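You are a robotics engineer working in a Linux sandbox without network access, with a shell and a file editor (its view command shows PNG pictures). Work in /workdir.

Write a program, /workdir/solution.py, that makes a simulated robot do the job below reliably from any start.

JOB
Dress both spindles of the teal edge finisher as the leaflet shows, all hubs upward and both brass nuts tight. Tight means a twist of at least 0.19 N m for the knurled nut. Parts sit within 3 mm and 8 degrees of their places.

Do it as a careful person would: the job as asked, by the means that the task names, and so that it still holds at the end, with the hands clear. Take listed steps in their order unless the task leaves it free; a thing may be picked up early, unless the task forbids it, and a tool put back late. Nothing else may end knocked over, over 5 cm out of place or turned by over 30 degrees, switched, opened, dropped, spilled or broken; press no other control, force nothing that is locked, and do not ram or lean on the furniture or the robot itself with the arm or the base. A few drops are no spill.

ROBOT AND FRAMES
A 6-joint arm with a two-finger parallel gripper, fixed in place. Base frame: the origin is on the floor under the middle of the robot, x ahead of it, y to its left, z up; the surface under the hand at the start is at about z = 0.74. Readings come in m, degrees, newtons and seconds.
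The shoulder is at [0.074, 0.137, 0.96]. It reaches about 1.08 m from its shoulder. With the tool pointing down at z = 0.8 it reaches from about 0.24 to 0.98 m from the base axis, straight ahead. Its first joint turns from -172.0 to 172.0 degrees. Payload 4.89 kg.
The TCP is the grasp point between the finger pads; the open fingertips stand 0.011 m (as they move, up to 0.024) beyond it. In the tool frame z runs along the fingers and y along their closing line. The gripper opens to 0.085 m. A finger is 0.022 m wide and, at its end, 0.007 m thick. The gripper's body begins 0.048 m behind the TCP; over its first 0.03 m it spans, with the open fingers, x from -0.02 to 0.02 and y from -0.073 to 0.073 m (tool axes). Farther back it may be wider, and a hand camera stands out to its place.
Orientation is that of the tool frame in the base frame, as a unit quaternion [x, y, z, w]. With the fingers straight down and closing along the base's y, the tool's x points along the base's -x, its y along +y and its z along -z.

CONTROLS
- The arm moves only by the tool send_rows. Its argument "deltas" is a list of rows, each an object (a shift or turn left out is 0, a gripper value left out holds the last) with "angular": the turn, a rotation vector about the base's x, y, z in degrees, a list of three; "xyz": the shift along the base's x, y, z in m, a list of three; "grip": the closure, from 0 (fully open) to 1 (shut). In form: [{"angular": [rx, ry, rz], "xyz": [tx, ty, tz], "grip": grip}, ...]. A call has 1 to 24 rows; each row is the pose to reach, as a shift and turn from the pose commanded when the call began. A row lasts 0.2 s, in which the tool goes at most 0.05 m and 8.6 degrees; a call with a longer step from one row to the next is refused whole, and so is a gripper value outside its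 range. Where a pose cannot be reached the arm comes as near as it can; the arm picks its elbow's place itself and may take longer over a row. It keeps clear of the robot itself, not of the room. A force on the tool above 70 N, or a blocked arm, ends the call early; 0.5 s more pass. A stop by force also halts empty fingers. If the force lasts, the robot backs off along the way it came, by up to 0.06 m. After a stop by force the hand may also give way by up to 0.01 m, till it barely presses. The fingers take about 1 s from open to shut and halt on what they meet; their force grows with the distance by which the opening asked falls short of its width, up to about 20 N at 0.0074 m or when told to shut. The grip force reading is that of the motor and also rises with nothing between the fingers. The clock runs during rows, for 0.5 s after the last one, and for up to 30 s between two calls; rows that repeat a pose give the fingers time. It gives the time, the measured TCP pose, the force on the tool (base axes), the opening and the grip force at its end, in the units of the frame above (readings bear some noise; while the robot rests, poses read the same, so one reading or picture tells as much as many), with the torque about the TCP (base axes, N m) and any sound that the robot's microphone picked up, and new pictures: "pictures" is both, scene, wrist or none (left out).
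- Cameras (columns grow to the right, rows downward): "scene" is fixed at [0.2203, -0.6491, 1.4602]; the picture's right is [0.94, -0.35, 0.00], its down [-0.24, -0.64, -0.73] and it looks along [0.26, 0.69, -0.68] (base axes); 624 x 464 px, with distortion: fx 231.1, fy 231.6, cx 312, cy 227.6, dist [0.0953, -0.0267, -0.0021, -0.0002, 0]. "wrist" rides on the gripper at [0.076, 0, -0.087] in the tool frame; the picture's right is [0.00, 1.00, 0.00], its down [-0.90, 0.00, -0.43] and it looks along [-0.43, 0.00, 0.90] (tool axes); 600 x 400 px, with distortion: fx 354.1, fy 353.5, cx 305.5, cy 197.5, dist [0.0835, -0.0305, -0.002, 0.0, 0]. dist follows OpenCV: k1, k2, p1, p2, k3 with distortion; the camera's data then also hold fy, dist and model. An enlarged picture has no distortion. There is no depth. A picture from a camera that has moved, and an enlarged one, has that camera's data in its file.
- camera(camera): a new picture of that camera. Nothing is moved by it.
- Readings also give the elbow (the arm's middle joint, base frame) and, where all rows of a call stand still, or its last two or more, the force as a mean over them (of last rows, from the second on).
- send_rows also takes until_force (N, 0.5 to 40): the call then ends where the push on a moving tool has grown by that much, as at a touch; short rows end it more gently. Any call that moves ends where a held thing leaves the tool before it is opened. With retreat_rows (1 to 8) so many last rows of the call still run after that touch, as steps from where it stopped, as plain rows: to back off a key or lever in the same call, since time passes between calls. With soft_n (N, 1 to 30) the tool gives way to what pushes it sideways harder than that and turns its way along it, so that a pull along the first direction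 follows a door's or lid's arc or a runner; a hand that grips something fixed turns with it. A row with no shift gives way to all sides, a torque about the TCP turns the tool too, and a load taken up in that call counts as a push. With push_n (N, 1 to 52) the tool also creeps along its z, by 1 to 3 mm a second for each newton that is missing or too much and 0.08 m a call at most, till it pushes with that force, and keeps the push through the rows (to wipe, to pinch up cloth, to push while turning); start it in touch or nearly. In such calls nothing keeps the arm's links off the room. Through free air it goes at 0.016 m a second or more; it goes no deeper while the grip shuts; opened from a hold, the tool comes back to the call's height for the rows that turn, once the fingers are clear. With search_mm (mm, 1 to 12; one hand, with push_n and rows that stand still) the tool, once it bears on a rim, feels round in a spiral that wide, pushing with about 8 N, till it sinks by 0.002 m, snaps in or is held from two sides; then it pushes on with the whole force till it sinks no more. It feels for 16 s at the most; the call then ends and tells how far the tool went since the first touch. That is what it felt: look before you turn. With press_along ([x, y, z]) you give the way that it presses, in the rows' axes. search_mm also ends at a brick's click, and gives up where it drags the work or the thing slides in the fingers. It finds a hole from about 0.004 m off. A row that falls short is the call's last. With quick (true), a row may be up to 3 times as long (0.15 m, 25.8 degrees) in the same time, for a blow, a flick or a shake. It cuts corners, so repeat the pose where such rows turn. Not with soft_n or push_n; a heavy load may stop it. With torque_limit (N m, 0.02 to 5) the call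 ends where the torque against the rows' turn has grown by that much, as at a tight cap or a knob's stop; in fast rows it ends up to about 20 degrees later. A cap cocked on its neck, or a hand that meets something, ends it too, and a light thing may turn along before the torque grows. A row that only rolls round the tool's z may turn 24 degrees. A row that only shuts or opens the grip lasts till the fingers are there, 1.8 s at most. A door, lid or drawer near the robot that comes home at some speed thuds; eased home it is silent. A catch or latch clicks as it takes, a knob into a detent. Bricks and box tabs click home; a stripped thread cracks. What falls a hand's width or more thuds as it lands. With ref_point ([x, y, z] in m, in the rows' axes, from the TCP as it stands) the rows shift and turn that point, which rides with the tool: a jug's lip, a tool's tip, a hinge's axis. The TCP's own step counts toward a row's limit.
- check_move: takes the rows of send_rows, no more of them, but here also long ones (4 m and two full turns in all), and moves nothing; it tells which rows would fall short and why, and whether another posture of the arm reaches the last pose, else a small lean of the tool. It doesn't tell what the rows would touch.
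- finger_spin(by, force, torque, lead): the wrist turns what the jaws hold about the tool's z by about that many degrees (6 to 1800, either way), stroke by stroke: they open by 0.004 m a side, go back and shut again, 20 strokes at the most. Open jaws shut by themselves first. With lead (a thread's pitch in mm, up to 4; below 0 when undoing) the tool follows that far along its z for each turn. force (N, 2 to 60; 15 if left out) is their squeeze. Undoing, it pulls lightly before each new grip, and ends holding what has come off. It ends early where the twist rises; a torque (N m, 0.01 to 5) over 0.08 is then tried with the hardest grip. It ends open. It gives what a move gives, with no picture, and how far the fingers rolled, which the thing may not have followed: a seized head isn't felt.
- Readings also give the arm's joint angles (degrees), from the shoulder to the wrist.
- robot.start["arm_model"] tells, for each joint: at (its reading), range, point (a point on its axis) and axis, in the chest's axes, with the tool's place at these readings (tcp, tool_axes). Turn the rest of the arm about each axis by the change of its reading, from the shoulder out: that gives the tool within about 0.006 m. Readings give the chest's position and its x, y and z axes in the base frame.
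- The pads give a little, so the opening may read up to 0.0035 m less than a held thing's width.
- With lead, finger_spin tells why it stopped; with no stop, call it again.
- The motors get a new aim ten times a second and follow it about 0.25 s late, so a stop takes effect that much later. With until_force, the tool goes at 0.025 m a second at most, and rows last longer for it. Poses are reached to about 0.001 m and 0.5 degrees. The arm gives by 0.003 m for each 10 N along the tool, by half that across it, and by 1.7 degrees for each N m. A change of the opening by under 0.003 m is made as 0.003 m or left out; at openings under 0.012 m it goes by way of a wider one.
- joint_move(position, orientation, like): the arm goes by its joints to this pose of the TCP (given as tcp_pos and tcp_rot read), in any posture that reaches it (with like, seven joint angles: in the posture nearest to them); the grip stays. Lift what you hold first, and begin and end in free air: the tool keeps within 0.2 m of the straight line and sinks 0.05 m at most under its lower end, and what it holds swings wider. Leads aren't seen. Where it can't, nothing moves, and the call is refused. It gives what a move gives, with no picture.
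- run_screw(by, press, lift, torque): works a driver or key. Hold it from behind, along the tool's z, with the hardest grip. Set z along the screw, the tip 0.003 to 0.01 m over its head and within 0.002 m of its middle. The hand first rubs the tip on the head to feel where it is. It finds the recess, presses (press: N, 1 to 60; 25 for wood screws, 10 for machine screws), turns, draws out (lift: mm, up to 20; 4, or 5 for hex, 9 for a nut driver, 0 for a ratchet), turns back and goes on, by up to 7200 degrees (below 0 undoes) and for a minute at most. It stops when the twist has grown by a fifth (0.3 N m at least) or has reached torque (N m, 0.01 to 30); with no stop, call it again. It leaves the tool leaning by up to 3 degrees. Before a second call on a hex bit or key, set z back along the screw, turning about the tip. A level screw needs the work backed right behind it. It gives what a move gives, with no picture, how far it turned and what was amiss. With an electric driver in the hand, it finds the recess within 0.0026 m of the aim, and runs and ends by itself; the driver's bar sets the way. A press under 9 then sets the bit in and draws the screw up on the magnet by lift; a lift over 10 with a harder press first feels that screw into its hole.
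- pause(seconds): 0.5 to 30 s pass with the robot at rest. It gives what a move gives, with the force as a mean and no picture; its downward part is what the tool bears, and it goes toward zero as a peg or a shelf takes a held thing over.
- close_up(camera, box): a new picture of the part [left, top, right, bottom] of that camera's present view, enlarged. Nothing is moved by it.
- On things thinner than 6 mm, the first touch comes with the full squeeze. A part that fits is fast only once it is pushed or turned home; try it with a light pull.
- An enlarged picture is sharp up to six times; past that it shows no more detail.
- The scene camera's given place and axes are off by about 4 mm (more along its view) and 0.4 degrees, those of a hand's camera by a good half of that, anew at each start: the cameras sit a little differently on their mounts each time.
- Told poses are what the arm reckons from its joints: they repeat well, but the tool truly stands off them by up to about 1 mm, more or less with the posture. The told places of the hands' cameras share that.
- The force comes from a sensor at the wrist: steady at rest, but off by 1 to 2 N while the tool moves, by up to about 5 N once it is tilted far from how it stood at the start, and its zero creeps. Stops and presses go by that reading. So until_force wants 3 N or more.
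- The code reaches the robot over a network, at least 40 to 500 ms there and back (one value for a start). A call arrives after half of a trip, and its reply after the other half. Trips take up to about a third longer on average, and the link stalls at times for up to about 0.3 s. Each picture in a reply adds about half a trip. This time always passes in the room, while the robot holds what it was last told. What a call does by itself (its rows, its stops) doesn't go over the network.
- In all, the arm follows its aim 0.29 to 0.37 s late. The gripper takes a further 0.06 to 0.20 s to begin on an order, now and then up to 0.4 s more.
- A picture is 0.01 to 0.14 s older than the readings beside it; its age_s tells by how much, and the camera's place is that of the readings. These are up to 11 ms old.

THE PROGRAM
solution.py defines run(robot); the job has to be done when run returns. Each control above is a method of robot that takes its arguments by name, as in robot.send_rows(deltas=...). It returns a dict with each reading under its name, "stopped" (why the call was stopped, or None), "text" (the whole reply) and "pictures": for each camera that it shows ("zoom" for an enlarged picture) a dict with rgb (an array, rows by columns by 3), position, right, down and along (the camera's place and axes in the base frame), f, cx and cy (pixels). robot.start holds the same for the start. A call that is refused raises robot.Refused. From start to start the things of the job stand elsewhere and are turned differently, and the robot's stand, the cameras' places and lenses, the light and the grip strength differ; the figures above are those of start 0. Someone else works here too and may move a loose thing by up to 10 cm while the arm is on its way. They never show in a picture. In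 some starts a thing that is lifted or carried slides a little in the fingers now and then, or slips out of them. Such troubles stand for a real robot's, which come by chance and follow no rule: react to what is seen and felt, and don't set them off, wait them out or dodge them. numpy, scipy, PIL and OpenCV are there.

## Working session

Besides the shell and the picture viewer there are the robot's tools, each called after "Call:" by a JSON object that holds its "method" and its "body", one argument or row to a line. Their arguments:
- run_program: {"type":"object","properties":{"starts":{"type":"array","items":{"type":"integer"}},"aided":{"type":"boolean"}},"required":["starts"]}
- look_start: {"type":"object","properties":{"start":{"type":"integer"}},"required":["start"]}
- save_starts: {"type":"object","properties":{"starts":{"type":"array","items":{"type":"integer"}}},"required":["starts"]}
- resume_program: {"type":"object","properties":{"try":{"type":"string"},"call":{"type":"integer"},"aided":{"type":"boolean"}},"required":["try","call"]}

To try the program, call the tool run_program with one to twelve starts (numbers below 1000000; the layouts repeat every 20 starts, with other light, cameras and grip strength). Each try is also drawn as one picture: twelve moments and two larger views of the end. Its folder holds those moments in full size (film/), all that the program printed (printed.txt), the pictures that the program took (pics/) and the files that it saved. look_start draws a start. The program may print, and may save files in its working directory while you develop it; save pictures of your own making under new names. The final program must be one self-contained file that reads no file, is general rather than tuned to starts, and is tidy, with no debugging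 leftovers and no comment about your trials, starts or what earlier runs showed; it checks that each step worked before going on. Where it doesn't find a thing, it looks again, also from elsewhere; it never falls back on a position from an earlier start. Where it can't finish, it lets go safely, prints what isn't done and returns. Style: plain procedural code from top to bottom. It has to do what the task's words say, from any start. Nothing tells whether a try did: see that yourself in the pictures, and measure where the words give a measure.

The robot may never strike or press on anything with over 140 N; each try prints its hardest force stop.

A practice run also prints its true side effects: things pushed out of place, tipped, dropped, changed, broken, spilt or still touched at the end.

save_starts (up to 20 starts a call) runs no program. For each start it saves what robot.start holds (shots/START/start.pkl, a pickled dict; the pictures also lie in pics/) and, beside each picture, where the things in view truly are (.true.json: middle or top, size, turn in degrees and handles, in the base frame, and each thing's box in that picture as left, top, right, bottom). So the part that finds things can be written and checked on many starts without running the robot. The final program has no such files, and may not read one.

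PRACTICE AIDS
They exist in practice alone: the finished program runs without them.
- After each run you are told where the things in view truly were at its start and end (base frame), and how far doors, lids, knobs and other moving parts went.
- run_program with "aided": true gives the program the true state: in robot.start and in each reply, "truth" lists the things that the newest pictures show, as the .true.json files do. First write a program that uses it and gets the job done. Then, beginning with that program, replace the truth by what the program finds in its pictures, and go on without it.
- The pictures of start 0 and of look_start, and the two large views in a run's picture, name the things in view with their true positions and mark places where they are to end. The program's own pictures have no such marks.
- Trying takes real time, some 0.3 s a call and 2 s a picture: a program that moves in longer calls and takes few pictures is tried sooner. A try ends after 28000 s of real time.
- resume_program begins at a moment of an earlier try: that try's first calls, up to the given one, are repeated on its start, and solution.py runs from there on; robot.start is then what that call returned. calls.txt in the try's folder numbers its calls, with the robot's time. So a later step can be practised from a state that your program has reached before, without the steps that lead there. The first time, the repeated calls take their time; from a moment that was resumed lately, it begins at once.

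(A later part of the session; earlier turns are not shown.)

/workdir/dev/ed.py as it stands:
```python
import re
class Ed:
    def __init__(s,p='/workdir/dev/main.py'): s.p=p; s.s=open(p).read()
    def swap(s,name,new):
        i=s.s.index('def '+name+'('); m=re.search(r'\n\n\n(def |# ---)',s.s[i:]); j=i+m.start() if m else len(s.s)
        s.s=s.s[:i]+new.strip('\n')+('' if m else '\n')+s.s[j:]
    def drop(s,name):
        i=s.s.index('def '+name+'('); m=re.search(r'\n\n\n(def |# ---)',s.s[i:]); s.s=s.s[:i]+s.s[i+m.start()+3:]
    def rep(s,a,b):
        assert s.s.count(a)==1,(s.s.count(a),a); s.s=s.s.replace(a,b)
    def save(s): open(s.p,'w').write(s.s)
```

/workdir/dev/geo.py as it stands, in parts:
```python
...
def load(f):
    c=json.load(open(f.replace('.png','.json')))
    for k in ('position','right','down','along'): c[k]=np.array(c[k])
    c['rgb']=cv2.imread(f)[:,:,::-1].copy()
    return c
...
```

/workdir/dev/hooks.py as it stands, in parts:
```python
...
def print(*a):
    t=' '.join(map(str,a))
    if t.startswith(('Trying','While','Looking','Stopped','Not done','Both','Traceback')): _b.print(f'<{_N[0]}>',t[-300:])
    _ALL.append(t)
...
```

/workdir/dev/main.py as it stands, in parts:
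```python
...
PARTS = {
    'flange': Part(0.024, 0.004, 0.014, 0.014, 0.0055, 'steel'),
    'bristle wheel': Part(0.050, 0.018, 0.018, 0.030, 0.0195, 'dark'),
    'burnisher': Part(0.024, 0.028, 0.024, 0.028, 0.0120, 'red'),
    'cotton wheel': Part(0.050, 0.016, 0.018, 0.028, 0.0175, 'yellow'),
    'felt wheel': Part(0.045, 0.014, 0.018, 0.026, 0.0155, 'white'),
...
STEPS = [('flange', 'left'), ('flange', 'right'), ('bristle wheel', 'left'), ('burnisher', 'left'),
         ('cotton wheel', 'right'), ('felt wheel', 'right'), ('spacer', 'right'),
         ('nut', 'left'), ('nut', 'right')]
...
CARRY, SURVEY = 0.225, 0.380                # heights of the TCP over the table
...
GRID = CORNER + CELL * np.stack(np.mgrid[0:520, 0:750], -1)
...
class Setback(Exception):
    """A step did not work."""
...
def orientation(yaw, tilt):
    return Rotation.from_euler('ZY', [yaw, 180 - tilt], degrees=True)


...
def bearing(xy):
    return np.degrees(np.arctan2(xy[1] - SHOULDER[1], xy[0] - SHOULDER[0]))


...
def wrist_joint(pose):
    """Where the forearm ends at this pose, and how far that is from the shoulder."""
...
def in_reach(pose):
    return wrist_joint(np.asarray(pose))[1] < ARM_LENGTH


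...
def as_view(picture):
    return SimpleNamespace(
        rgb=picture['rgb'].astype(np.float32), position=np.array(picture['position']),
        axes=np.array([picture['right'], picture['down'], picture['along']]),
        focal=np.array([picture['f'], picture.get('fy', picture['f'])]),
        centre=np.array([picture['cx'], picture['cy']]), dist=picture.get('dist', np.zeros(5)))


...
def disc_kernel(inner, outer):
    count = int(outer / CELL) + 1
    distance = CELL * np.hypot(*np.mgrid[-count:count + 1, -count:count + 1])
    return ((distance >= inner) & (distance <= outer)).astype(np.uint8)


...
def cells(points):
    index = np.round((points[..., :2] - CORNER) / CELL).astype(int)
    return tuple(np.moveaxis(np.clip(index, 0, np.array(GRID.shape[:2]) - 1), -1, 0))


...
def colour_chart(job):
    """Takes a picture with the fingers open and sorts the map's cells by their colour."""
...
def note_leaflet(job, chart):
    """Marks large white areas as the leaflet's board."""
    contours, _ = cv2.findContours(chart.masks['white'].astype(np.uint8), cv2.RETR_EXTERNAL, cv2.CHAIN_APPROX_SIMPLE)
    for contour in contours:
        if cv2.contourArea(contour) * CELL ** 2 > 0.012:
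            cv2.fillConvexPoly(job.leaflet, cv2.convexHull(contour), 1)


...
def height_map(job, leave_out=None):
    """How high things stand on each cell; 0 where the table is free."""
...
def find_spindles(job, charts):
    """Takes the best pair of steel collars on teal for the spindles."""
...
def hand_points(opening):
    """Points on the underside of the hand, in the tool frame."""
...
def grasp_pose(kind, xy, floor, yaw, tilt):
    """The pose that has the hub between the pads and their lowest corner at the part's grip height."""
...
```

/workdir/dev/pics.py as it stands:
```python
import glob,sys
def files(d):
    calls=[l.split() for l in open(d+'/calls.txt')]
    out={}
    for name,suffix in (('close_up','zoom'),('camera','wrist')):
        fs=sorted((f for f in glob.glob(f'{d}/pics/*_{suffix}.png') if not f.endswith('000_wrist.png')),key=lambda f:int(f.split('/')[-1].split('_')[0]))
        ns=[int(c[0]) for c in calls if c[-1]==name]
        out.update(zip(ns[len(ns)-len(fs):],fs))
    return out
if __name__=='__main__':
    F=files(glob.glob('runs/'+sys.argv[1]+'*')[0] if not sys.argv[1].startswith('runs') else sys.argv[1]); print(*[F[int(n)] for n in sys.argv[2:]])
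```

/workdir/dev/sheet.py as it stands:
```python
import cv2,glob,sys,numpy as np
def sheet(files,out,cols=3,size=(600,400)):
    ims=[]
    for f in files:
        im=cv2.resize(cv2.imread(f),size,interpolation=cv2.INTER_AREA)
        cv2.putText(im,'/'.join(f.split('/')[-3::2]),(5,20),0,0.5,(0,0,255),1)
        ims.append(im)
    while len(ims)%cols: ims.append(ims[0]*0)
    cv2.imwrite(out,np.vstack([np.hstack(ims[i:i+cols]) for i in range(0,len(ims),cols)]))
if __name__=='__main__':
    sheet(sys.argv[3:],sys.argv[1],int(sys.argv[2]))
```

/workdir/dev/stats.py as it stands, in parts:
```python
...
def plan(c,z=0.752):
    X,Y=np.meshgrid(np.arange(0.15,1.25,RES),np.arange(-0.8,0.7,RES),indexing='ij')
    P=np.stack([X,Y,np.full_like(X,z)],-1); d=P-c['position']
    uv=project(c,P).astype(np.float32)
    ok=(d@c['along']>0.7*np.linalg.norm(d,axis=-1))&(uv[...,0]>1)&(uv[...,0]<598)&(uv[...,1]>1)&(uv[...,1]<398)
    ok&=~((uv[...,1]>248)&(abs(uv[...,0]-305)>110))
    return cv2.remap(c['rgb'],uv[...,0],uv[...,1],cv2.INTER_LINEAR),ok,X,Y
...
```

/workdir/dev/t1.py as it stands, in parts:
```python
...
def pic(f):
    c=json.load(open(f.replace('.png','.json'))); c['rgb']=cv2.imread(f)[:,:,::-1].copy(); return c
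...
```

Call:
{"method": "run_program", "body": {
  "starts": [200,202,203,204,206,207,209,210,211,212],
  "aided": true
}}

```text
start 200: the program ran to its end; ended at 798 s after 249 calls; force stops 0; side effects: none; picture: runs/017_start200/film.png
truly, at the start (base frame, m): steel flange middle [0.669, 0.329, 0.747], turned 99.0 degrees; bristle wheel middle [0.792, 0.291, 0.755], turned 97.0 degrees; grooved burnisher middle [0.508, 0.22, 0.754], turned -126.0 degrees; steel flange middle [0.862, 0.051, 0.747], turned 63.0 degrees; cotton wheel middle [0.509, -0.079, 0.754], turned 144.0 degrees; felt wheel middle [0.64, -0.257, 0.753], turned 19.0 degrees; spacer middle [0.839, -0.142, 0.746], turned -151.0 degrees; knurled nut middle [0.774, 0.468, 0.748], turned -72.0 degrees; knurled nut middle [0.57, 0.051, 0.748], turned 68.0 degrees
truly, at the end (base frame, m): bristle wheel middle [0.717, 0.125, 0.831], turned 90.0 degrees; grooved burnisher middle [0.717, 0.125, 0.86], turned -150.0 degrees; cotton wheel middle [0.717, -0.025, 0.83], turned 150.0 degrees; felt wheel middle [0.717, -0.025, 0.857], turned 30.0 degrees; spacer middle [0.717, -0.025, 0.876], turned -150.0 degrees; knurled nut middle [0.717, -0.025, 0.891], turned -97.0 degrees; knurled nut middle [0.717, 0.125, 0.882], turned 82.0 degrees
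<249> Both spindles are dressed and both nuts are tight.

start 202: the program ran to its end; ended at 789 s after 252 calls; force stops 0; side effects: none; picture: runs/017_start202/film.png
truly, at the start (base frame, m): steel flange middle [0.575, -0.056, 0.747], turned 68.0 degrees; bristle wheel middle [0.786, 0.361, 0.755], turned 129.0 degrees; grooved burnisher middle [0.517, 0.087, 0.754], turned -159.0 degrees; steel flange middle [0.903, -0.027, 0.747], turned 87.0 degrees; cotton wheel middle [0.665, -0.432, 0.754], turned 64.0 degrees; felt wheel middle [0.866, -0.194, 0.753], turned -97.0 degrees; spacer middle [0.675, -0.262, 0.746], turned 175.0 degrees; knurled nut middle [0.624, 0.242, 0.748], turned 33.0 degrees; knurled nut middle [0.661, -0.188, 0.748], turned 173.0 degrees
truly, at the end (base frame, m): bristle wheel middle [0.717, 0.075, 0.831], turned 90.0 degrees; grooved burnisher middle [0.717, 0.075, 0.86], turned -150.0 degrees; cotton wheel middle [0.717, -0.075, 0.83], turned 90.0 degrees; felt wheel middle [0.717, -0.076, 0.857], turned -90.0 degrees; spacer middle [0.717, -0.076, 0.876], turned -150.0 degrees; knurled nut middle [0.717, -0.075, 0.891], turned 13.0 degrees; knurled nut middle [0.717, 0.075, 0.882], turned 123.0 degrees
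<252> Both spindles are dressed and both nuts are tight.

start 203: the program ran to its end; ended at 868 s after 285 calls; force stops 0; side effects: none; picture: runs/017_start203/film.png
truly, at the start (base frame, m): steel flange middle [0.666, 0.318, 0.747], turned -108.0 degrees; bristle wheel middle [0.785, 0.298, 0.755], turned -163.0 degrees; grooved burnisher middle [0.604, 0.152, 0.754], turned 39.0 degrees; steel flange middle [0.538, -0.311, 0.747], turned 62.0 degrees; cotton wheel middle [0.763, -0.287, 0.754], turned -15.0 degrees; felt wheel middle [0.93, -0.043, 0.753], turned 32.0 degrees; spacer middle [0.549, -0.18, 0.746], turned -146.0 degrees; knurled nut middle [0.801, 0.196, 0.748], turned 12.0 degrees; knurled nut middle [0.621, -0.144, 0.748], turned 138.0 degrees
truly, at the end (base frame, m): bristle wheel middle [0.767, 0.025, 0.831], turned 150.0 degrees; grooved burnisher middle [0.767, 0.025, 0.86], turned 30.0 degrees; cotton wheel middle [0.767, -0.126, 0.83], turned -30.0 degrees; felt wheel middle [0.767, -0.125, 0.857], turned 30.0 degrees; spacer middle [0.767, -0.126, 0.876], turned -150.0 degrees; knurled nut middle [0.767, 0.025, 0.882], turned 2.0 degrees; knurled nut middle [0.767, -0.125, 0.891], turned 150.0 degrees
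<54> Trying again: stopped in row 4: the held thing left the tool; the commanded pose is now the measured one
<285> Both spindles are dressed and both nuts are tight.

start 204: the program ran to its end; ended at 828 s after 262 calls; force stops 0; side effects: none; picture: runs/017_start204/film.png
truly, at the start (base frame, m): steel flange middle [0.853, 0.039, 0.747], turned -133.0 degrees; bristle wheel middle [0.508, 0.052, 0.755], turned -110.0 degrees; grooved burnisher middle [0.721, 0.368, 0.754], turned 173.0 degrees; steel flange middle [0.557, -0.08, 0.747], turned -66.0 degrees; cotton wheel middle [0.827, -0.466, 0.754], turned -38.0 degrees; felt wheel middle [0.872, -0.137, 0.753], turned 179.0 degrees; spacer middle [0.512, -0.322, 0.746], turned -79.0 degrees; knurled nut middle [0.635, 0.228, 0.748], turned -114.0 degrees; knurled nut middle [0.599, -0.17, 0.748], turned -164.0 degrees
truly, at the end (base frame, m): bristle wheel middle [0.717, 0.075, 0.831], turned -90.0 degrees; grooved burnisher middle [0.717, 0.075, 0.86], turned 150.0 degrees; cotton wheel middle [0.717, -0.075, 0.83], turned -30.0 degrees; felt wheel middle [0.717, -0.075, 0.857], turned -150.0 degrees; spacer middle [0.717, -0.075, 0.876], turned -30.0 degrees; knurled nut middle [0.717, -0.075, 0.891], turned -134.0 degrees; knurled nut middle [0.717, 0.075, 0.882], turned -131.0 degrees
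<262> Both spindles are dressed and both nuts are tight.

start 206: the program ran to its end; ended at 861 s after 301 calls; force stops 0; side effects: none; picture: runs/017_start206/film.png
truly, at the start (base frame, m): steel flange middle [0.643, -0.081, 0.747], turned -24.0 degrees; bristle wheel middle [0.865, 0.101, 0.755], turned 28.0 degrees; grooved burnisher middle [0.702, 0.121, 0.754], turned 145.0 degrees; steel flange middle [0.983, -0.216, 0.747], turned 140.0 degrees; cotton wheel middle [0.705, -0.518, 0.754], turned 160.0 degrees; felt wheel middle [0.637, -0.367, 0.753], turned 71.0 degrees; spacer middle [0.594, -0.211, 0.746], turned 38.0 degrees; knurled nut middle [0.833, 0.263, 0.748], turned -146.0 degrees; knurled nut middle [0.53, -0.388, 0.748], turned -62.0 degrees
truly, at the end (base frame, m): bristle wheel middle [0.767, -0.075, 0.831], turned 30.0 degrees; grooved burnisher middle [0.767, -0.075, 0.86], turned 150.0 degrees; cotton wheel middle [0.767, -0.226, 0.83], turned -150.0 degrees; felt wheel middle [0.767, -0.225, 0.857], turned 90.0 degrees; spacer middle [0.767, -0.225, 0.876], turned 30.0 degrees; knurled nut middle [0.767, -0.075, 0.882], turned -167.0 degrees; knurled nut middle [0.767, -0.225, 0.891], turned -34.0 degrees
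<75> Trying again: stopped in row 12: the held thing left the tool; the commanded pose is now the measured one
<197> Trying again: the felt wheel is not between the fingers
<301> Both spindles are dressed and both nuts are tight.

start 207: the program ran to its end; ended at 979 s after 395 calls; force stops 0; side effects: none; picture: runs/017_start207/film.png
truly, at the start (base frame, m): steel flange middle [0.818, 0.384, 0.747], turned 138.0 degrees; bristle wheel middle [0.792, 0.261, 0.755], turned -33.0 degrees; grooved burnisher middle [0.643, 0.17, 0.754], turned 122.0 degrees; steel flange middle [0.653, 0.027, 0.747], turned 125.0 degrees; cotton wheel middle [0.958, -0.487, 0.754], turned 90.0 degrees; felt wheel middle [0.99, -0.177, 0.753], turned 34.0 degrees; spacer middle [0.735, -0.511, 0.746], turned 66.0 degrees; knurled nut middle [0.785, 0.146, 0.748], turned 171.0 degrees; knurled nut middle [0.909, -0.08, 0.748], turned -82.0 degrees
truly, at the end (base frame, m): bristle wheel middle [0.817, 0.025, 0.831], turned -30.0 degrees; grooved burnisher middle [0.817, 0.025, 0.86], turned 90.0 degrees; cotton wheel middle [0.817, -0.125, 0.83], turned 90.0 degrees; felt wheel middle [0.817, -0.125, 0.857], turned 30.0 degrees; spacer middle [0.817, -0.125, 0.876], turned 90.0 degrees; knurled nut middle [0.817, 0.025, 0.882], turned -108.0 degrees; knurled nut middle [0.909, -0.08, 0.748], turned -82.0 degrees
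<77> Trying again: stopped in row 14: the held thing left the tool; the commanded pose is now the measured one
<136> Trying again: stopped in row 6: the held thing left the tool; the commanded pose is now the measured one
<291> Trying again: the hand met something on its way to the nut
<305> Trying again: the hand met something on its way to the nut
<319> Trying again: the hand met something on its way to the nut
<333> Trying again: the hand met something on its way to the nut
<347> Trying again: the hand met something on its way to the nut
<361> Trying again: the hand met something on its way to the nut
<375> Trying again: the hand met something on its way to the nut
<389> Trying again: the hand met something on its way to the nut
<395> Stopped: the nut could not be fitted on the right spindle
<395> Not done: nut (right)

start 209: the program ran to its end; ended at 1201 s after 452 calls; force stops 0; side effects: none; picture: runs/017_start209/film.png
truly, at the start (base frame, m): steel flange middle [0.586, -0.079, 0.747], turned 6.0 degrees; bristle wheel middle [0.589, 0.106, 0.755], turned 162.0 degrees; grooved burnisher middle [0.71, 0.09, 0.754], turned -39.0 degrees; steel flange middle [0.582, -0.438, 0.747], turned -97.0 degrees; cotton wheel middle [0.587, -0.209, 0.754], turned -9.0 degrees; felt wheel middle [0.779, -0.594, 0.753], turned 110.0 degrees; spacer middle [0.52, -0.355, 0.746], turned -162.0 degrees; knurled nut middle [0.719, 0.178, 0.748], turned 51.0 degrees; knurled nut middle [0.8, -0.327, 0.748], turned -83.0 degrees
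truly, at the end (base frame, m): bristle wheel middle [0.717, -0.075, 0.831], turned 150.0 degrees; grooved burnisher middle [0.717, -0.075, 0.86], turned -30.0 degrees; cotton wheel middle [0.717, -0.225, 0.83], turned -30.0 degrees; felt wheel middle [0.717, -0.226, 0.857], turned 150.0 degrees; spacer middle [0.717, -0.225, 0.876], turned -150.0 degrees; knurled nut middle [0.717, -0.075, 0.882], turned 36.0 degrees; knurled nut middle [0.717, -0.225, 0.891], turned -84.0 degrees
<55> Trying again: stopped in row 9: the held thing left the tool; the commanded pose is now the measured one
<114> Trying again: stopped in row 5: the held thing left the tool; the commanded pose is now the measured one
<174> Trying again: stopped in row 5: the held thing left the tool; the commanded pose is now the measured one
<256> Trying again: stopped in row 5: the held thing left the tool; the commanded pose is now the measured one
<332> Trying again: stopped in row 5: the held thing left the tool; the commanded pose is now the measured one
<452> Both spindles are dressed and both nuts are tight.

start 210: the program ran to its end; ended at 841 s after 265 calls; force stops 0; side effects: none; picture: runs/017_start210/film.png
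truly, at the start (base frame, m): steel flange middle [0.589, 0.324, 0.747], turned 151.0 degrees; bristle wheel middle [0.58, 0.1, 0.755], turned -97.0 degrees; grooved burnisher middle [0.665, 0.454, 0.754], turned -37.0 degrees; steel flange middle [0.598, -0.122, 0.747], turned 172.0 degrees; cotton wheel middle [0.695, -0.485, 0.754], turned -92.0 degrees; felt wheel middle [0.687, -0.295, 0.753], turned -97.0 degrees; spacer middle [0.57, -0.324, 0.746], turned 101.0 degrees; knurled nut middle [0.531, 0.219, 0.748], turned 48.0 degrees; knurled nut middle [0.583, -0.013, 0.748], turned -164.0 degrees
truly, at the end (base frame, m): bristle wheel middle [0.717, 0.075, 0.831], turned -90.0 degrees; grooved burnisher middle [0.717, 0.075, 0.86], turned -90.0 degrees; cotton wheel middle [0.717, -0.075, 0.83], turned -90.0 degrees; felt wheel middle [0.717, -0.075, 0.857], turned -90.0 degrees; spacer middle [0.717, -0.076, 0.876], turned 150.0 degrees; knurled nut middle [0.717, 0.075, 0.882], turned 37.0 degrees; knurled nut middle [0.717, -0.075, 0.891], turned -161.0 degrees
<51> Trying again: the flange is not between the fingers
<265> Both spindles are dressed and both nuts are tight.

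start 211: the program ran to its end; ended at 1236 s after 609 calls; force stops 0; side effects: none; picture: runs/017_start211/film.png
truly, at the start (base frame, m): steel flange middle [0.882, 0.302, 0.747], turned 141.0 degrees; bristle wheel middle [0.767, 0.247, 0.755], turned -107.0 degrees; grooved burnisher middle [0.57, -0.091, 0.754], turned 62.0 degrees; steel flange middle [0.704, -0.084, 0.747], turned 10.0 degrees; cotton wheel middle [0.922, -0.381, 0.754], turned -79.0 degrees; felt wheel middle [0.677, -0.346, 0.753], turned 47.0 degrees; spacer middle [0.647, -0.545, 0.746], turned -179.0 degrees; knurled nut middle [0.948, -0.103, 0.748], turned 6.0 degrees; knurled nut middle [0.72, -0.185, 0.748], turned -101.0 degrees
truly, at the end (base frame, m): bristle wheel middle [0.817, -0.025, 0.831], turned -150.0 degrees; grooved burnisher middle [0.817, -0.026, 0.86], turned 90.0 degrees; cotton wheel middle [0.817, -0.176, 0.83], turned -90.0 degrees; felt wheel middle [0.817, -0.175, 0.857], turned 90.0 degrees; spacer middle [0.817, -0.176, 0.876], turned -150.0 degrees; knurled nut middle [0.948, -0.103, 0.748], turned 6.0 degrees; knurled nut middle [0.607, -0.025, 0.748], turned 95.0 degrees; leaflet middle [1.069, 0.203, 0.873], turned -101.0 degrees
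<115> Trying again: stopped in row 9: the held thing left the tool; the commanded pose is now the measured one
<275> Trying again: stopped in row 6: the held thing left the tool; the commanded pose is now the measured one
<310> Trying again: the nut is not between the fingers
<325> Trying again: the nut is not between the fingers
<382> Trying again: the nut does not go on the spindle
<442> Trying again: the nut does not go on the spindle
<502> Trying again: the nut does not go on the spindle
<523> Trying again: stopped in row 7: the held thing left the tool; the commanded pose is now the measured one
<600> Trying again: the nut does not go on the spindle
<609> Stopped: the nut could not be fitted on the left spindle
<609> Not done: nut (left), nut (right)

start 212: the program ran to its end; ended at 900 s after 280 calls; force stops 0; side effects: none; picture: runs/017_start212/film.png
truly, at the start (base frame, m): steel flange middle [0.612, 0.418, 0.747], turned 111.0 degrees; bristle wheel middle [0.621, -0.038, 0.755], turned 128.0 degrees; grooved burnisher middle [0.647, 0.132, 0.754], turned -132.0 degrees; steel flange middle [0.687, -0.271, 0.747], turned -83.0 degrees; cotton wheel middle [0.875, -0.38, 0.754], turned 126.0 degrees; felt wheel middle [0.891, -0.192, 0.753], turned 131.0 degrees; spacer middle [0.773, -0.228, 0.746], turned 114.0 degrees; knurled nut middle [0.568, 0.113, 0.748], turned 22.0 degrees; knurled nut middle [0.585, -0.359, 0.748], turned 157.0 degrees
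truly, at the end (base frame, m): bristle wheel middle [0.767, 0.075, 0.831], turned 150.0 degrees; grooved burnisher middle [0.767, 0.075, 0.86], turned -150.0 degrees; cotton wheel middle [0.767, -0.075, 0.83], turned 150.0 degrees; felt wheel middle [0.767, -0.075, 0.857], turned 150.0 degrees; spacer middle [0.767, -0.075, 0.876], turned 150.0 degrees; knurled nut middle [0.767, -0.075, 0.891], turned 7.0 degrees; knurled nut middle [0.767, 0.075, 0.882], turned -159.0 degrees
<51> Trying again: the flange is not between the fingers
<280> Both spindles are dressed and both nuts are tight.
```

```bash
cd /workdir; sed -n '/===== nut right/,$p' runs/017_start207/log.txt | grep -v truth | cut -c1-200 | head -16; echo; sed -n '/===== nut left/,$p' runs/017_start211/log.txt | grep -v "truth\|best_outline\|fit_outline" | cut -c1-200 | head -70
```

```text
===== nut right t 764.3 call 283
  [285] t=767.9 p=[0.9071, -0.0793, 0.9641] F=[-0.4, -0.3, 0.0] T=[0.0, -0.06, -0.01] w=0.0849 g=0.1  
  [287] fit_outline () -> ([0.9091, -0.0795, 0.7556, 0.0, 0.0, 0.0], 1.0000)
  [287] measure_bore (nut) -> [0.9091, -0.0795, 0.7556, 0.0, 0.0, 0.0]
  [287] find_part (nut) -> ({kind=nut, xy=[0.9091, -0.0795], floor=0.7396, score=0.8415}, [0.9091, -0.0795, 0.7556, 0.0, 0.0, 0.0])
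  [287] plan_grasp () -> [0.9091, -0.0795, 0.7662, -5.3455, 0.0]
  [289] t=772.1 p=[0.9093, -0.0796, 0.9642] F=[0.1, -0.2, 0.2] T=[-0.01, 0.03, -0.01] w=0.0459 g=0.1  
  [290] t=777.8 p=[0.9093, -0.0793, 0.8456] F=[-0.1, -0.2, 0.6] T=[0.02, -0.01, 0.0] w=0.0459 g=0.1  
  [291] t=782.0 p=[0.9091, -0.0796, 0.7733] F=[0.3, -0.1, 1.2] T=[-0.01, 0.12, 0.01] w=0.0459 g=0.0 stopped in row 17: TOUCH 
Trying again: the hand met something on its way to the nut
  [293] t=784.8 p=[0.9091, -0.0796, 0.7737] F=[0.2, -0.3, 0.4] T=[0.01, 0.06, 0.0] w=0.0588 g=0.1  
  [296] t=791.0 p=[0.788, -0.1197, 0.9652] F=[0.1, -0.1, -0.2] T=[0.0, 0.03, 0.01] w=0.0849 g=0.0  
  [297] best_outline () -> ([0.8172, -0.125, 0.8956, 0.0, 0.0, 0.0], 0.3457)
  [297] height_on_spindle (nut, right) -> None
  [299] t=794.4 p=[0.909, -0.0795, 0.9651] F=[-0.5, -0.8, -0.2] T=[0.09, -0.05, 0.0] w=0.0849 g=0.1  
  [301] fit_outline () -> ([0.9091, -0.0794, 0.7556, 0.0, 0.0, 0.0], 1.0000)

===== nut left t 573.9 call 265
  [267] t=577.1 p=[0.7207, -0.1857, 0.9631] F=[0.3, -0.5, -0.1] T=[0.06, 0.06, 0.01] w=0.0853 g=0.1  
  [269] measure_bore (nut) -> [0.7204, -0.1854, 0.7551, 0.0, 0.0, 0.0]
  [269] find_part (nut) -> ({kind=nut, xy=[0.7204, -0.1854], floor=0.7391, score=0.8891}, [0.7204, -0.1854, 0.7551, 0.0, 0.0, 0.0])
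  [269] plan_grasp () -> [0.7172, -0.1845, 0.7681, -15.683, 20.0]
  [271] t=582.3 p=[0.7185, -0.184, 0.9637] F=[0.2, -1.0, -1.7] T=[0.11, -0.04, 0.02] w=0.0464 g=0.0  
  [272] t=588.0 p=[0.7188, -0.184, 0.8465] F=[0.1, -0.9, -1.2] T=[0.09, -0.04, 0.02] w=0.0464 g=0.1  
  [273] t=592.4 p=[0.7187, -0.1836, 0.7678] F=[-0.1, -0.5, -0.9] T=[0.06, -0.06, 0.02] w=0.0464 g=0.0  
  [274] t=593.9 p=[0.7187, -0.1836, 0.768] F=[-0.5, -0.6, -0.9] T=[0.02, -0.09, 0.01] w=0.0336 g=32.3  
  [275] t=596.0 p=[0.7183, -0.1838, 0.9052] F=[-0.2, -0.8, -2.1] T=[0.07, -0.11, 0.01] w=0.0 g=25.7 stopped in row 6: the held thing left the tool; the commanded pose is now the measured one 
Trying again: stopped in row 6: the held thing left the tool; the commanded pose is now the measured one
  [277] t=598.6 p=[0.718, -0.184, 0.9057] F=[0.2, -0.3, -2.2] T=[0.0, -0.06, -0.02] w=0.0128 g=0.0  
  [280] t=604.7 p=[0.7875, -0.0246, 0.9643] F=[-0.1, -0.5, -0.5] T=[0.08, 0.0, -0.01] w=0.0853 g=0.1  
  [281] height_on_spindle (nut, left) -> None
  [282] t=606.3 p=[0.7875, -0.0246, 0.9643] F=[-0.2, -0.3, -0.2] T=[0.03, -0.02, 0.0] w=0.0853 g=0.1  
  [303] t=644.5 p=[0.7166, -0.1311, 0.9646] F=[0.2, -0.1, -0.5] T=[0.02, 0.04, 0.0] w=0.0853 g=0.1  
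  [305] measure_bore (nut) -> [0.717, -0.1321, 0.7551, 0.0, 0.0, 0.0]
  [305] find_part (nut) -> ({kind=nut, xy=[0.717, -0.1321], floor=0.7391, score=0.8771}, [0.717, -0.1321, 0.7551, 0.0, 0.0, 0.0])
  [305] plan_grasp () -> [0.717, -0.1321, 0.7657, 8.6285, 0.0]
  [307] t=649.4 p=[0.7171, -0.132, 0.9646] F=[-0.5, 0.0, -0.6] T=[0.01, -0.05, -0.01] w=0.0464 g=0.1  
  [308] t=655.1 p=[0.717, -0.1325, 0.8455] F=[-0.4, -0.4, 0.1] T=[0.05, -0.04, -0.01] w=0.0464 g=0.0  
  [309] t=659.5 p=[0.7172, -0.1323, 0.7666] F=[-0.2, -0.4, 0.2] T=[0.05, 0.0, 0.01] w=0.0464 g=0.1  
  [310] measure_bore (nut) -> None
Trying again: the nut is not between the fingers
  [312] t=662.9 p=[0.7173, -0.1322, 0.7657] F=[-0.5, -0.7, -0.2] T=[0.08, -0.04, 0.0] w=0.0592 g=0.1  
  [315] t=669.4 p=[0.7879, -0.0246, 0.9647] F=[-0.3, -1.0, -0.4] T=[0.13, -0.03, -0.01] w=0.0853 g=0.1  
  [316] height_on_spindle (nut, left) -> None
  [318] t=673.1 p=[0.7166, -0.1327, 0.9644] F=[0.0, -0.1, -0.5] T=[0.01, 0.03, 0.0] w=0.0853 g=0.1  
  [320] measure_bore (nut) -> [0.7168, -0.1323, 0.7551, 0.0, 0.0, 0.0]
  [320] find_part (nut) -> ({kind=nut, xy=[0.7168, -0.1323], floor=0.7391, score=0.8771}, [0.7168, -0.1323, 0.7551, 0.0, 0.0, 0.0])
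  [320] plan_grasp () -> [0.7168, -0.1323, 0.7657, 8.6146, 0.0]
  [322] t=678.1 p=[0.7166, -0.1326, 0.9645] F=[0.3, 0.0, -0.9] T=[0.01, 0.08, 0.0] w=0.0464 g=0.0  
  [323] t=683.9 p=[0.7165, -0.1329, 0.8455] F=[-0.2, -0.5, 0.1] T=[0.07, -0.01, 0.01] w=0.0464 g=0.0  
  [324] t=688.2 p=[0.7173, -0.1325, 0.7661] F=[-0.1, -0.7, 0.3] T=[0.09, 0.01, 0.01] w=0.0464 g=0.1  
  [325] measure_bore (nut) -> None
Trying again: the nut is not between the fingers
  [327] t=691.6 p=[0.7173, -0.1325, 0.7661] F=[-0.1, -0.5, 0.3] T=[0.06, 0.01, 0.02] w=0.0592 g=0.0  
  [330] t=698.0 p=[0.7875, -0.0242, 0.9646] F=[-0.2, -1.1, -1.0] T=[0.15, -0.02, 0.0] w=0.0853 g=0.0  
  [331] height_on_spindle (nut, left) -> None
  [333] t=701.6 p=[0.7169, -0.1327, 0.9646] F=[-0.3, -0.5, -0.6] T=[0.07, -0.03, 0.0] w=0.0853 g=0.1  
  [335] measure_bore (nut) -> [0.7172, -0.1322, 0.7551, 0.0, 0.0, 0.0]
  [335] find_part (nut) -> ({kind=nut, xy=[0.7172, -0.1322], floor=0.7391, score=0.8771}, [0.7172, -0.1322, 0.7551, 0.0, 0.0, 0.0])
  [335] plan_grasp () -> [0.7172, -0.1322, 0.7657, 8.6242, 0.0]
  [337] t=706.6 p=[0.7169, -0.1327, 0.9646] F=[0.5, 0.0, -0.4] T=[-0.02, 0.09, -0.01] w=0.0464 g=0.1  
  [338] t=712.3 p=[0.7171, -0.1324, 0.8453] F=[-0.2, -0.4, 0.0] T=[0.05, 0.0, 0.02] w=0.0464 g=0.0  
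  [339] t=716.7 p=[0.7172, -0.1324, 0.7664] F=[-0.1, -0.7, 0.2] T=[0.09, 0.0, 0.0] w=0.0464 g=0.1  
  [340] measure_bore (nut) -> [0.717, -0.1323, 0.7551, 0.0, 0.0, 0.0]
  [342] t=720.1 p=[0.7172, -0.1324, 0.7665] F=[-0.1, -0.4, 0.1] T=[0.07, 0.01, 0.01] w=0.0336 g=33.3  
  [345] measure_held () -> [0.8157, -0.0254, 0.9555, -1.9154, -0.2223, 0.0]
  [347] t=731.7 p=[0.82, -0.0257, 0.9151] F=[0.2, -0.4, 0.0] T=[0.05, -0.01, 0.0] w=0.0336 g=32.2 stopped in row 20: TOUCH 
  [350] measure_held () -> [0.8159, -0.0258, 0.9549, -1.9154, 1.4154, 0.0]
  [352] t=741.3 p=[0.8195, -0.0258, 0.9152] F=[0.6, -0.3, 0.0] T=[0.04, 0.04, 0.0] w=0.0336 g=33.1 stopped in row 20: TOUCH 
  [355] measure_held () -> [0.8163, -0.0255, 0.9546, -1.9154, 2.6095, 0.0]
  [357] measure_held () -> [0.8176, -0.0252, 0.9548, -1.9154, 0.175, 0.0]
  [359] t=752.9 p=[0.8192, -0.0254, 0.9152] F=[0.4, -0.8, 0.0] T=[0.09, -0.01, 0.01] w=0.0336 g=32.3 stopped in row 20: TOUCH 
  [362] measure_held () -> [0.8173, -0.0251, 0.9551, -1.9154, 0.8445, 0.0]
  [364] t=762.4 p=[0.8174, -0.0261, 0.9141] F=[-0.9, 0.3, -1.9] T=[0.04, 0.07, 0.0] w=0.0336 g=32.7 stopped in row 19: TOUCH 
  [367] measure_held () -> [0.8169, -0.0261, 0.9555, -1.9154, 0.9936, 0.0]
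  [369] t=772.0 p=[0.8187, -0.025, 0.9149] F=[0.6, -0.7, 0.3] T=[0.08, 0.04, 0.01] w=0.0336 g=33.2 stopped in row 20: TOUCH 
  [372] measure_held () -> [0.817, -0.0251, 0.9545, -1.9154, 1.4458, 0.0]
  [374] t=781.5 p=[0.8177, -0.026, 0.9166] F=[-0.2, -0.4, -1.4] T=[0.05, -0.01, -0.01] w=0.0336 g=32.7 stopped in row 19: TOUCH 
  [377] measure_held () -> [0.8172, -0.0256, 0.9522, -1.9154, 2.1372, 0.0]
  [379] measure_held () -> [0.8179, -0.0252, 0.9529, -1.9154, -0.1382, 0.0]
  [381] t=792.9 p=[0.8179, -0.026, 0.9176] F=[-0.4, -0.6, 0.4] T=[0.06, -0.06, 0.02] w=0.0336 g=32.5 stopped in row 19: TOUCH 
Trying again: the nut does not go on the spindle
  [383] free_spot () -> [0.608, -0.026]
  [386] t=805.9 p=[0.6058, -0.026, 0.7689] F=[0.1, -0.3, 0.4] T=[0.02, 0.02, 0.02] w=0.0336 g=32.8 stopped in row 21: TOUCH 
  [387] t=807.4 p=[0.6057, -0.026, 0.7689] F=[0.1, -0.4, -0.3] T=[0.05, 0.04, 0.01] w=0.0467 g=0.0  
  [390] t=814.1 p=[0.7877, -0.0246, 0.9636] F=[-0.3, -0.5, -0.2] T=[0.04, -0.02, 0.01] w=0.0847 g=0.1  
  [391] height_on_spindle (nut, left) -> None
```

```bash
cd /workdir && for d in runs/017_*; do echo $d; grep "=====\|left the tool;.*one \|measure_held\|height_on" $d/log.txt | grep -v ^Trying | grep -B1 -A1 "left the tool" | cut -c1-215 | sed 's/; the commanded pose is now the measured one//; s/T=\[[^]]*\]//' | grep -v "^--"; done
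```

```text
runs/017_start200
runs/017_start202
runs/017_start203
===== flange left t 85.1 call 42
  [54] t=108.7 p=[0.5389, -0.311, 0.8578] F=[0.9, 0.3, -0.4]  w=0.0 g=27.4 stopped in row 4: the held thing left the tool 
  [60] height_on_spindle (flange, left) -> None
runs/017_start204
runs/017_start206
===== flange right t 121.7 call 64
  [75] t=145.5 p=[0.5675, -0.054, 0.9638] F=[0.4, -0.5, -0.4]  w=0.0 g=15.5 stopped in row 12: the held thing left the tool 
  [80] height_on_spindle (flange, right) -> None
runs/017_start207
===== flange right t 138.8 call 64
  [77] t=168.8 p=[0.8178, -0.1252, 0.9645] F=[0.5, 0.4, 0.2]  w=0.0 g=11.7 stopped in row 14: the held thing left the tool 
  [82] height_on_spindle (flange, right) -> 0.8006
===== cotton wheel right t 266.8 call 126
  [136] t=290.6 p=[0.9525, -0.4833, 0.9106] F=[0.4, -1.0, -0.5]  w=0.0 g=19.1 stopped in row 6: the held thing left the tool 
  [142] height_on_spindle (cotton wheel, right) -> None
runs/017_start209
===== flange left t 93.9 call 43
  [55] t=118.9 p=[0.5844, -0.0806, 0.9642] F=[-0.2, -0.4, -1.4]  w=0.0 g=12.8 stopped in row 9: the held thing left the tool 
  [60] height_on_spindle (flange, left) -> None
===== flange right t 207.5 call 102
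  [114] t=231.7 p=[0.5809, -0.4391, 0.8702] F=[0.2, 0.0, -0.8]  w=0.0 g=28.1 stopped in row 5: the held thing left the tool 
  [120] height_on_spindle (flange, right) -> None
===== bristle wheel left t 322.8 call 162
  [174] t=346.2 p=[0.5882, 0.1046, 0.8819] F=[0.0, -0.4, -0.5]  w=0.0 g=23.1 stopped in row 5: the held thing left the tool 
  [180] height_on_spindle (bristle wheel, left) -> None
===== cotton wheel right t 476.9 call 244
  [256] t=499.6 p=[0.5856, -0.2104, 0.8867] F=[0.2, -0.2, -0.2]  w=0.0 g=17.9 stopped in row 5: the held thing left the tool 
  [262] height_on_spindle (cotton wheel, right) -> None
===== felt wheel right t 587.2 call 304
  [332] t=649.6 p=[0.7001, -0.3453, 0.9646] F=[0.0, -0.3, -0.3]  w=0.0 g=33.0 stopped in row 5: the held thing left the tool 
  [337] height_on_spindle (felt wheel, right) -> None
runs/017_start210
runs/017_start211
===== bristle wheel left t 230.4 call 103
  [115] t=257.6 p=[0.7675, 0.2466, 0.9641] F=[-0.4, -0.2, -0.3]  w=0.0191 g=1.1 stopped in row 9: the held thing left the tool 
  [120] height_on_spindle (bristle wheel, left) -> None
===== nut left t 573.9 call 265
  [275] t=596.0 p=[0.7183, -0.1838, 0.9052] F=[-0.2, -0.8, -2.1]  w=0.0 g=25.7 stopped in row 6: the held thing left the tool 
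  [281] height_on_spindle (nut, left) -> None
  [511] height_on_spindle (nut, left) -> None
  [523] t=1074.3 p=[0.6073, -0.0239, 0.9184] F=[-0.3, 0.0, -0.9]  w=0.0 g=19.6 stopped in row 7: the held thing left the tool 
  [529] height_on_spindle (nut, left) -> None
runs/017_start212
```

```bash
cd /workdir && grep "\[\(310\|325\|340\|345\|350\|355\|377\)\]" runs/017_start211/log.txt | grep -v truth | cut -c1-150;  grep "^table" runs/017_start211/log.txt | cut -c1-200; python3 dev/sheet.py dev/a.png 3 $(python3 dev/pics.py 017_start211 305 310 340 345 350 377)
```

```text
  [310] fit_outline () -> ([0.7168, -0.1321, 0.7551, 0.0, 0.0, 0.0], 0.5667)
  [310] measure_bore (nut) -> None
  [325] fit_outline () -> ([0.7171, -0.1322, 0.7551, 0.0, 0.0, 0.0], 0.5500)
  [325] measure_bore (nut) -> None
  [340] fit_outline () -> ([0.717, -0.1323, 0.7551, 0.0, 0.0, 0.0], 0.6833)
  [340] measure_bore (nut) -> [0.717, -0.1323, 0.7551, 0.0, 0.0, 0.0]
  [345] best_outline () -> ([0.8173, -0.0255, 0.9532, -1.9154, 0.0, 0.0], 0.9232)
  [345] fit_outline () -> ([0.8157, -0.0254, 0.9555, -1.9154, -0.2223, 0.0], 1.0000)
  [345] measure_held () -> [0.8157, -0.0254, 0.9555, -1.9154, -0.2223, 0.0]
  [350] best_outline () -> ([0.8161, -0.0259, 0.9549, -1.9154, 0.0, 0.0], 0.9654)
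  [350] fit_outline () -> ([0.8159, -0.0258, 0.9549, -1.9154, 1.4154, 0.0], 1.0000)
  [350] measure_held () -> [0.8159, -0.0258, 0.9549, -1.9154, 1.4154, 0.0]
  [355] best_outline () -> ([0.8163, -0.0255, 0.9546, -1.9154, 0.0, 0.0], 0.9659)
  [355] fit_outline () -> ([0.8163, -0.0255, 0.9546, -1.9154, 2.6095, 0.0], 1.0000)
  [355] measure_held () -> [0.8163, -0.0255, 0.9546, -1.9154, 2.6095, 0.0]
  [377] best_outline () -> ([0.8192, -0.0257, 0.9497, -1.9154, 0.0, 0.0], 0.9700)
  [377] fit_outline () -> ([0.8172, -0.0256, 0.9522, -1.9154, 2.1372, 0.0], 1.0000)
  [377] measure_held () -> [0.8172, -0.0256, 0.9522, -1.9154, 2.1372, 0.0]
table 0.7391 spindles ([0.8176, -0.0253], [0.8175, -0.1753]) facing -0.0222 err [-0.0003, -0.0007, -0.0035, -0.0013, -0.0011, -0.0009] bounds ([0.5712, -0.5451], [0.9486, 0.2993])
```

View /workdir/dev/a.png

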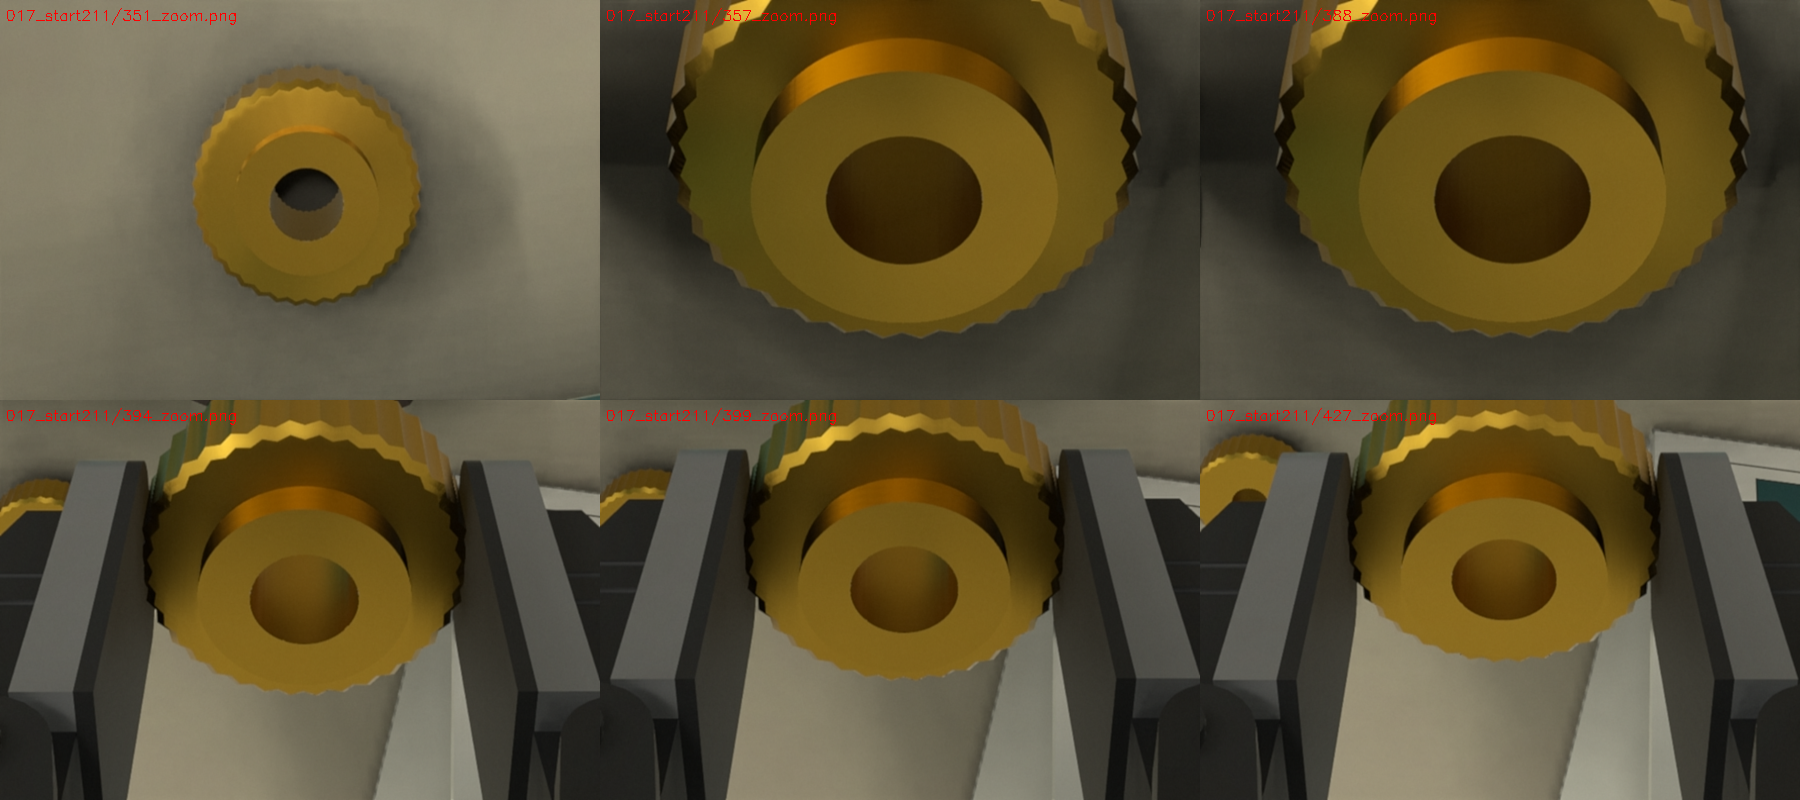

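```bash
cd /workdir && python3 - <<'EOF'
import sys; sys.path.insert(0,'dev')
from ed import Ed
e=Ed()
e.swap('plan_grasp','''
def plan_grasp(job, entry):
    """The grasp that is in reach, keeps best clear of everything else and is upright if it can be."""
    heights = height_map(job, leave_out=entry.xy)
    margins = [(cv2.dilate(heights, disc_kernel(0, margin)), penalty) for margin, penalty
               in ((0.002, 3000), (0.005, 300), (0.008, 60), (0.012, 15), (0.02, 10))]
    hand, plans = hand_points(2 * PARTS[entry.kind].hub + 0.012), []
    for tilt in (0, 10, 20, 27, 33, 39, 45, -10, -20, -30):
        for turn in range(-175, 156, 5 if tilt == 0 else 10):
            pose = grasp_pose(entry.kind, entry.xy, entry.floor, bearing(entry.xy) + turn, tilt)
            if not (in_reach(pose) and in_reach(np.r_[pose[:2], job.table + CARRY, pose[3:]])):
                continue
            points = np.vstack([pose[:3] + orientation(*pose[3:]).apply(hand), wrist_joint(pose)[0] - [0, 0, 0.07]])
            cost = sum(penalty for layer, penalty in margins if (layer[cells(points)] > points[:, 2]).any())
            cost += sum(400 for tried in entry.tried if np.linalg.norm(tried[3:] - pose[3:]) < 20)
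            plans.append((cost + 100 * (tilt != 0) + abs(tilt) + 0.1 * abs(turn), pose))
    if not plans:
        raise Setback(f'the {entry.kind} is out of reach')
    pose = min(plans, key=lambda plan: plan[0])[1]
    entry.tried.append(pose)
    return pose
''')
e.s=e.s.replace("misses=0))","misses=0, tried=[]))")
e.save()
EOF
cat > dev/t9.py <<'EOF'
import sys,glob,pickle,time; sys.path.insert(0,'dev')
import main
from main import *
from t1 import pic
NAME={'steel flange':'flange','grooved burnisher':'burnisher','knurled nut':'nut'}
def layout(d):
    T=pickle.load(open(d+'/truth.pkl','rb'))
    job=SimpleNamespace(table=0.74,leaflet=np.zeros(GRID.shape[:2],np.uint8),loose=[],dressed={'left':[],'right':[]},camera_error=np.zeros(6),to_do=list(STEPS))
    charts=[]
    for f in sorted(glob.glob(d+'/pics/*wrist.png'))[1:]:
        main.wide_view=lambda job:as_view(pic(f)); charts.append(colour_chart(job)); note_leaflet(job,charts[-1])
    find_spindles(job,charts)
    for t in T:
        k=NAME.get(t['name'],t['name'])
        if k in PARTS: job.loose.append(SimpleNamespace(kind=k,xy=np.array(t['centre'][:2]),floor=0.74,score=1,misses=0,tried=[]))
    return job
if __name__=='__main__':
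    try: J=pickle.load(open('dev/layouts.pkl','rb'))
    except Exception:
        J={int(d[-3:])%20:layout(d) for d in sorted(glob.glob('runs/01[12]_start1*'))}; pickle.dump(J,open('dev/layouts.pkl','wb'))
    real=min
    for n,job in J.items():
        out=[]; t=time.time()
        for kind,side in STEPS:
            res=[]
            for e in [e for e in job.loose if e.kind==kind]:
                def spy(*a,**k):
                    r=real(*a,**k)
                    if isinstance(r,tuple): res.append((r[0],r[1],e))
                    return r
                main.min=spy; plan_grasp(job,e); e.tried.clear()
            c,p,e=real(res,key=lambda r:r[0])
            if c>30: out.append(f'{kind.split()[0]}:{c:.0f}(turn {p[3]-bearing(e.xy):.0f},tilt {p[4]:.0f})')
            job.loose=[o for o in job.loose if o is not e]; job.dressed[side].append(kind)
        print(n,job.spindles['left'].round(2),*out,f'{time.time()-t:.1f}s')
EOF
python3 dev/t9.py
```

```text
0 [0.72 0.13] 1.5s
1 [ 0.62 -0.07] cotton:120(turn -5,tilt 20) 1.5s
2 [0.72 0.08] 1.4s
3 [0.77 0.02] 1.5s
4 [0.72 0.07] cotton:110(turn -5,tilt 10) 1.5s
5 [0.77 0.08] 1.4s
6 [ 0.76 -0.07] flange:120(turn -5,tilt 20) 1.4s
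7 [0.82 0.02] cotton:134(turn 5,tilt 33) felt:122(turn 15,tilt 20) nut:3385(turn 0,tilt 0) 1.3s
8 [ 0.82 -0.03] flange:134(turn -5,tilt 33) cotton:120(turn -5,tilt 20) 1.3s
9 [ 0.72 -0.08] felt:120(turn -5,tilt 20) 1.4s
10 [0.72 0.07] 1.5s
11 [ 0.82 -0.02] flange:110(turn -5,tilt 10) cotton:120(turn -5,tilt 20) nut:122(turn 15,tilt 20) nut:126(turn -155,tilt -10) 1.3s
12 [0.77 0.07] cotton:110(turn -5,tilt 10) 1.4s
13 [0.71 0.08] 1.4s
14 [0.76 0.03] felt:110(turn -5,tilt 10) 1.4s
15 [0.77 0.07] 1.5s
16 [0.76 0.03] spacer:94(turn 95,tilt 0) 1.4s
17 [0.77 0.07] cotton:120(turn -5,tilt 20) 1.4s
18 [0.66 0.08] 1.4s
19 [ 0.82 -0.03] flange:112(turn 15,tilt 10) nut:3496(turn -5,tilt 10) 1.3s
```

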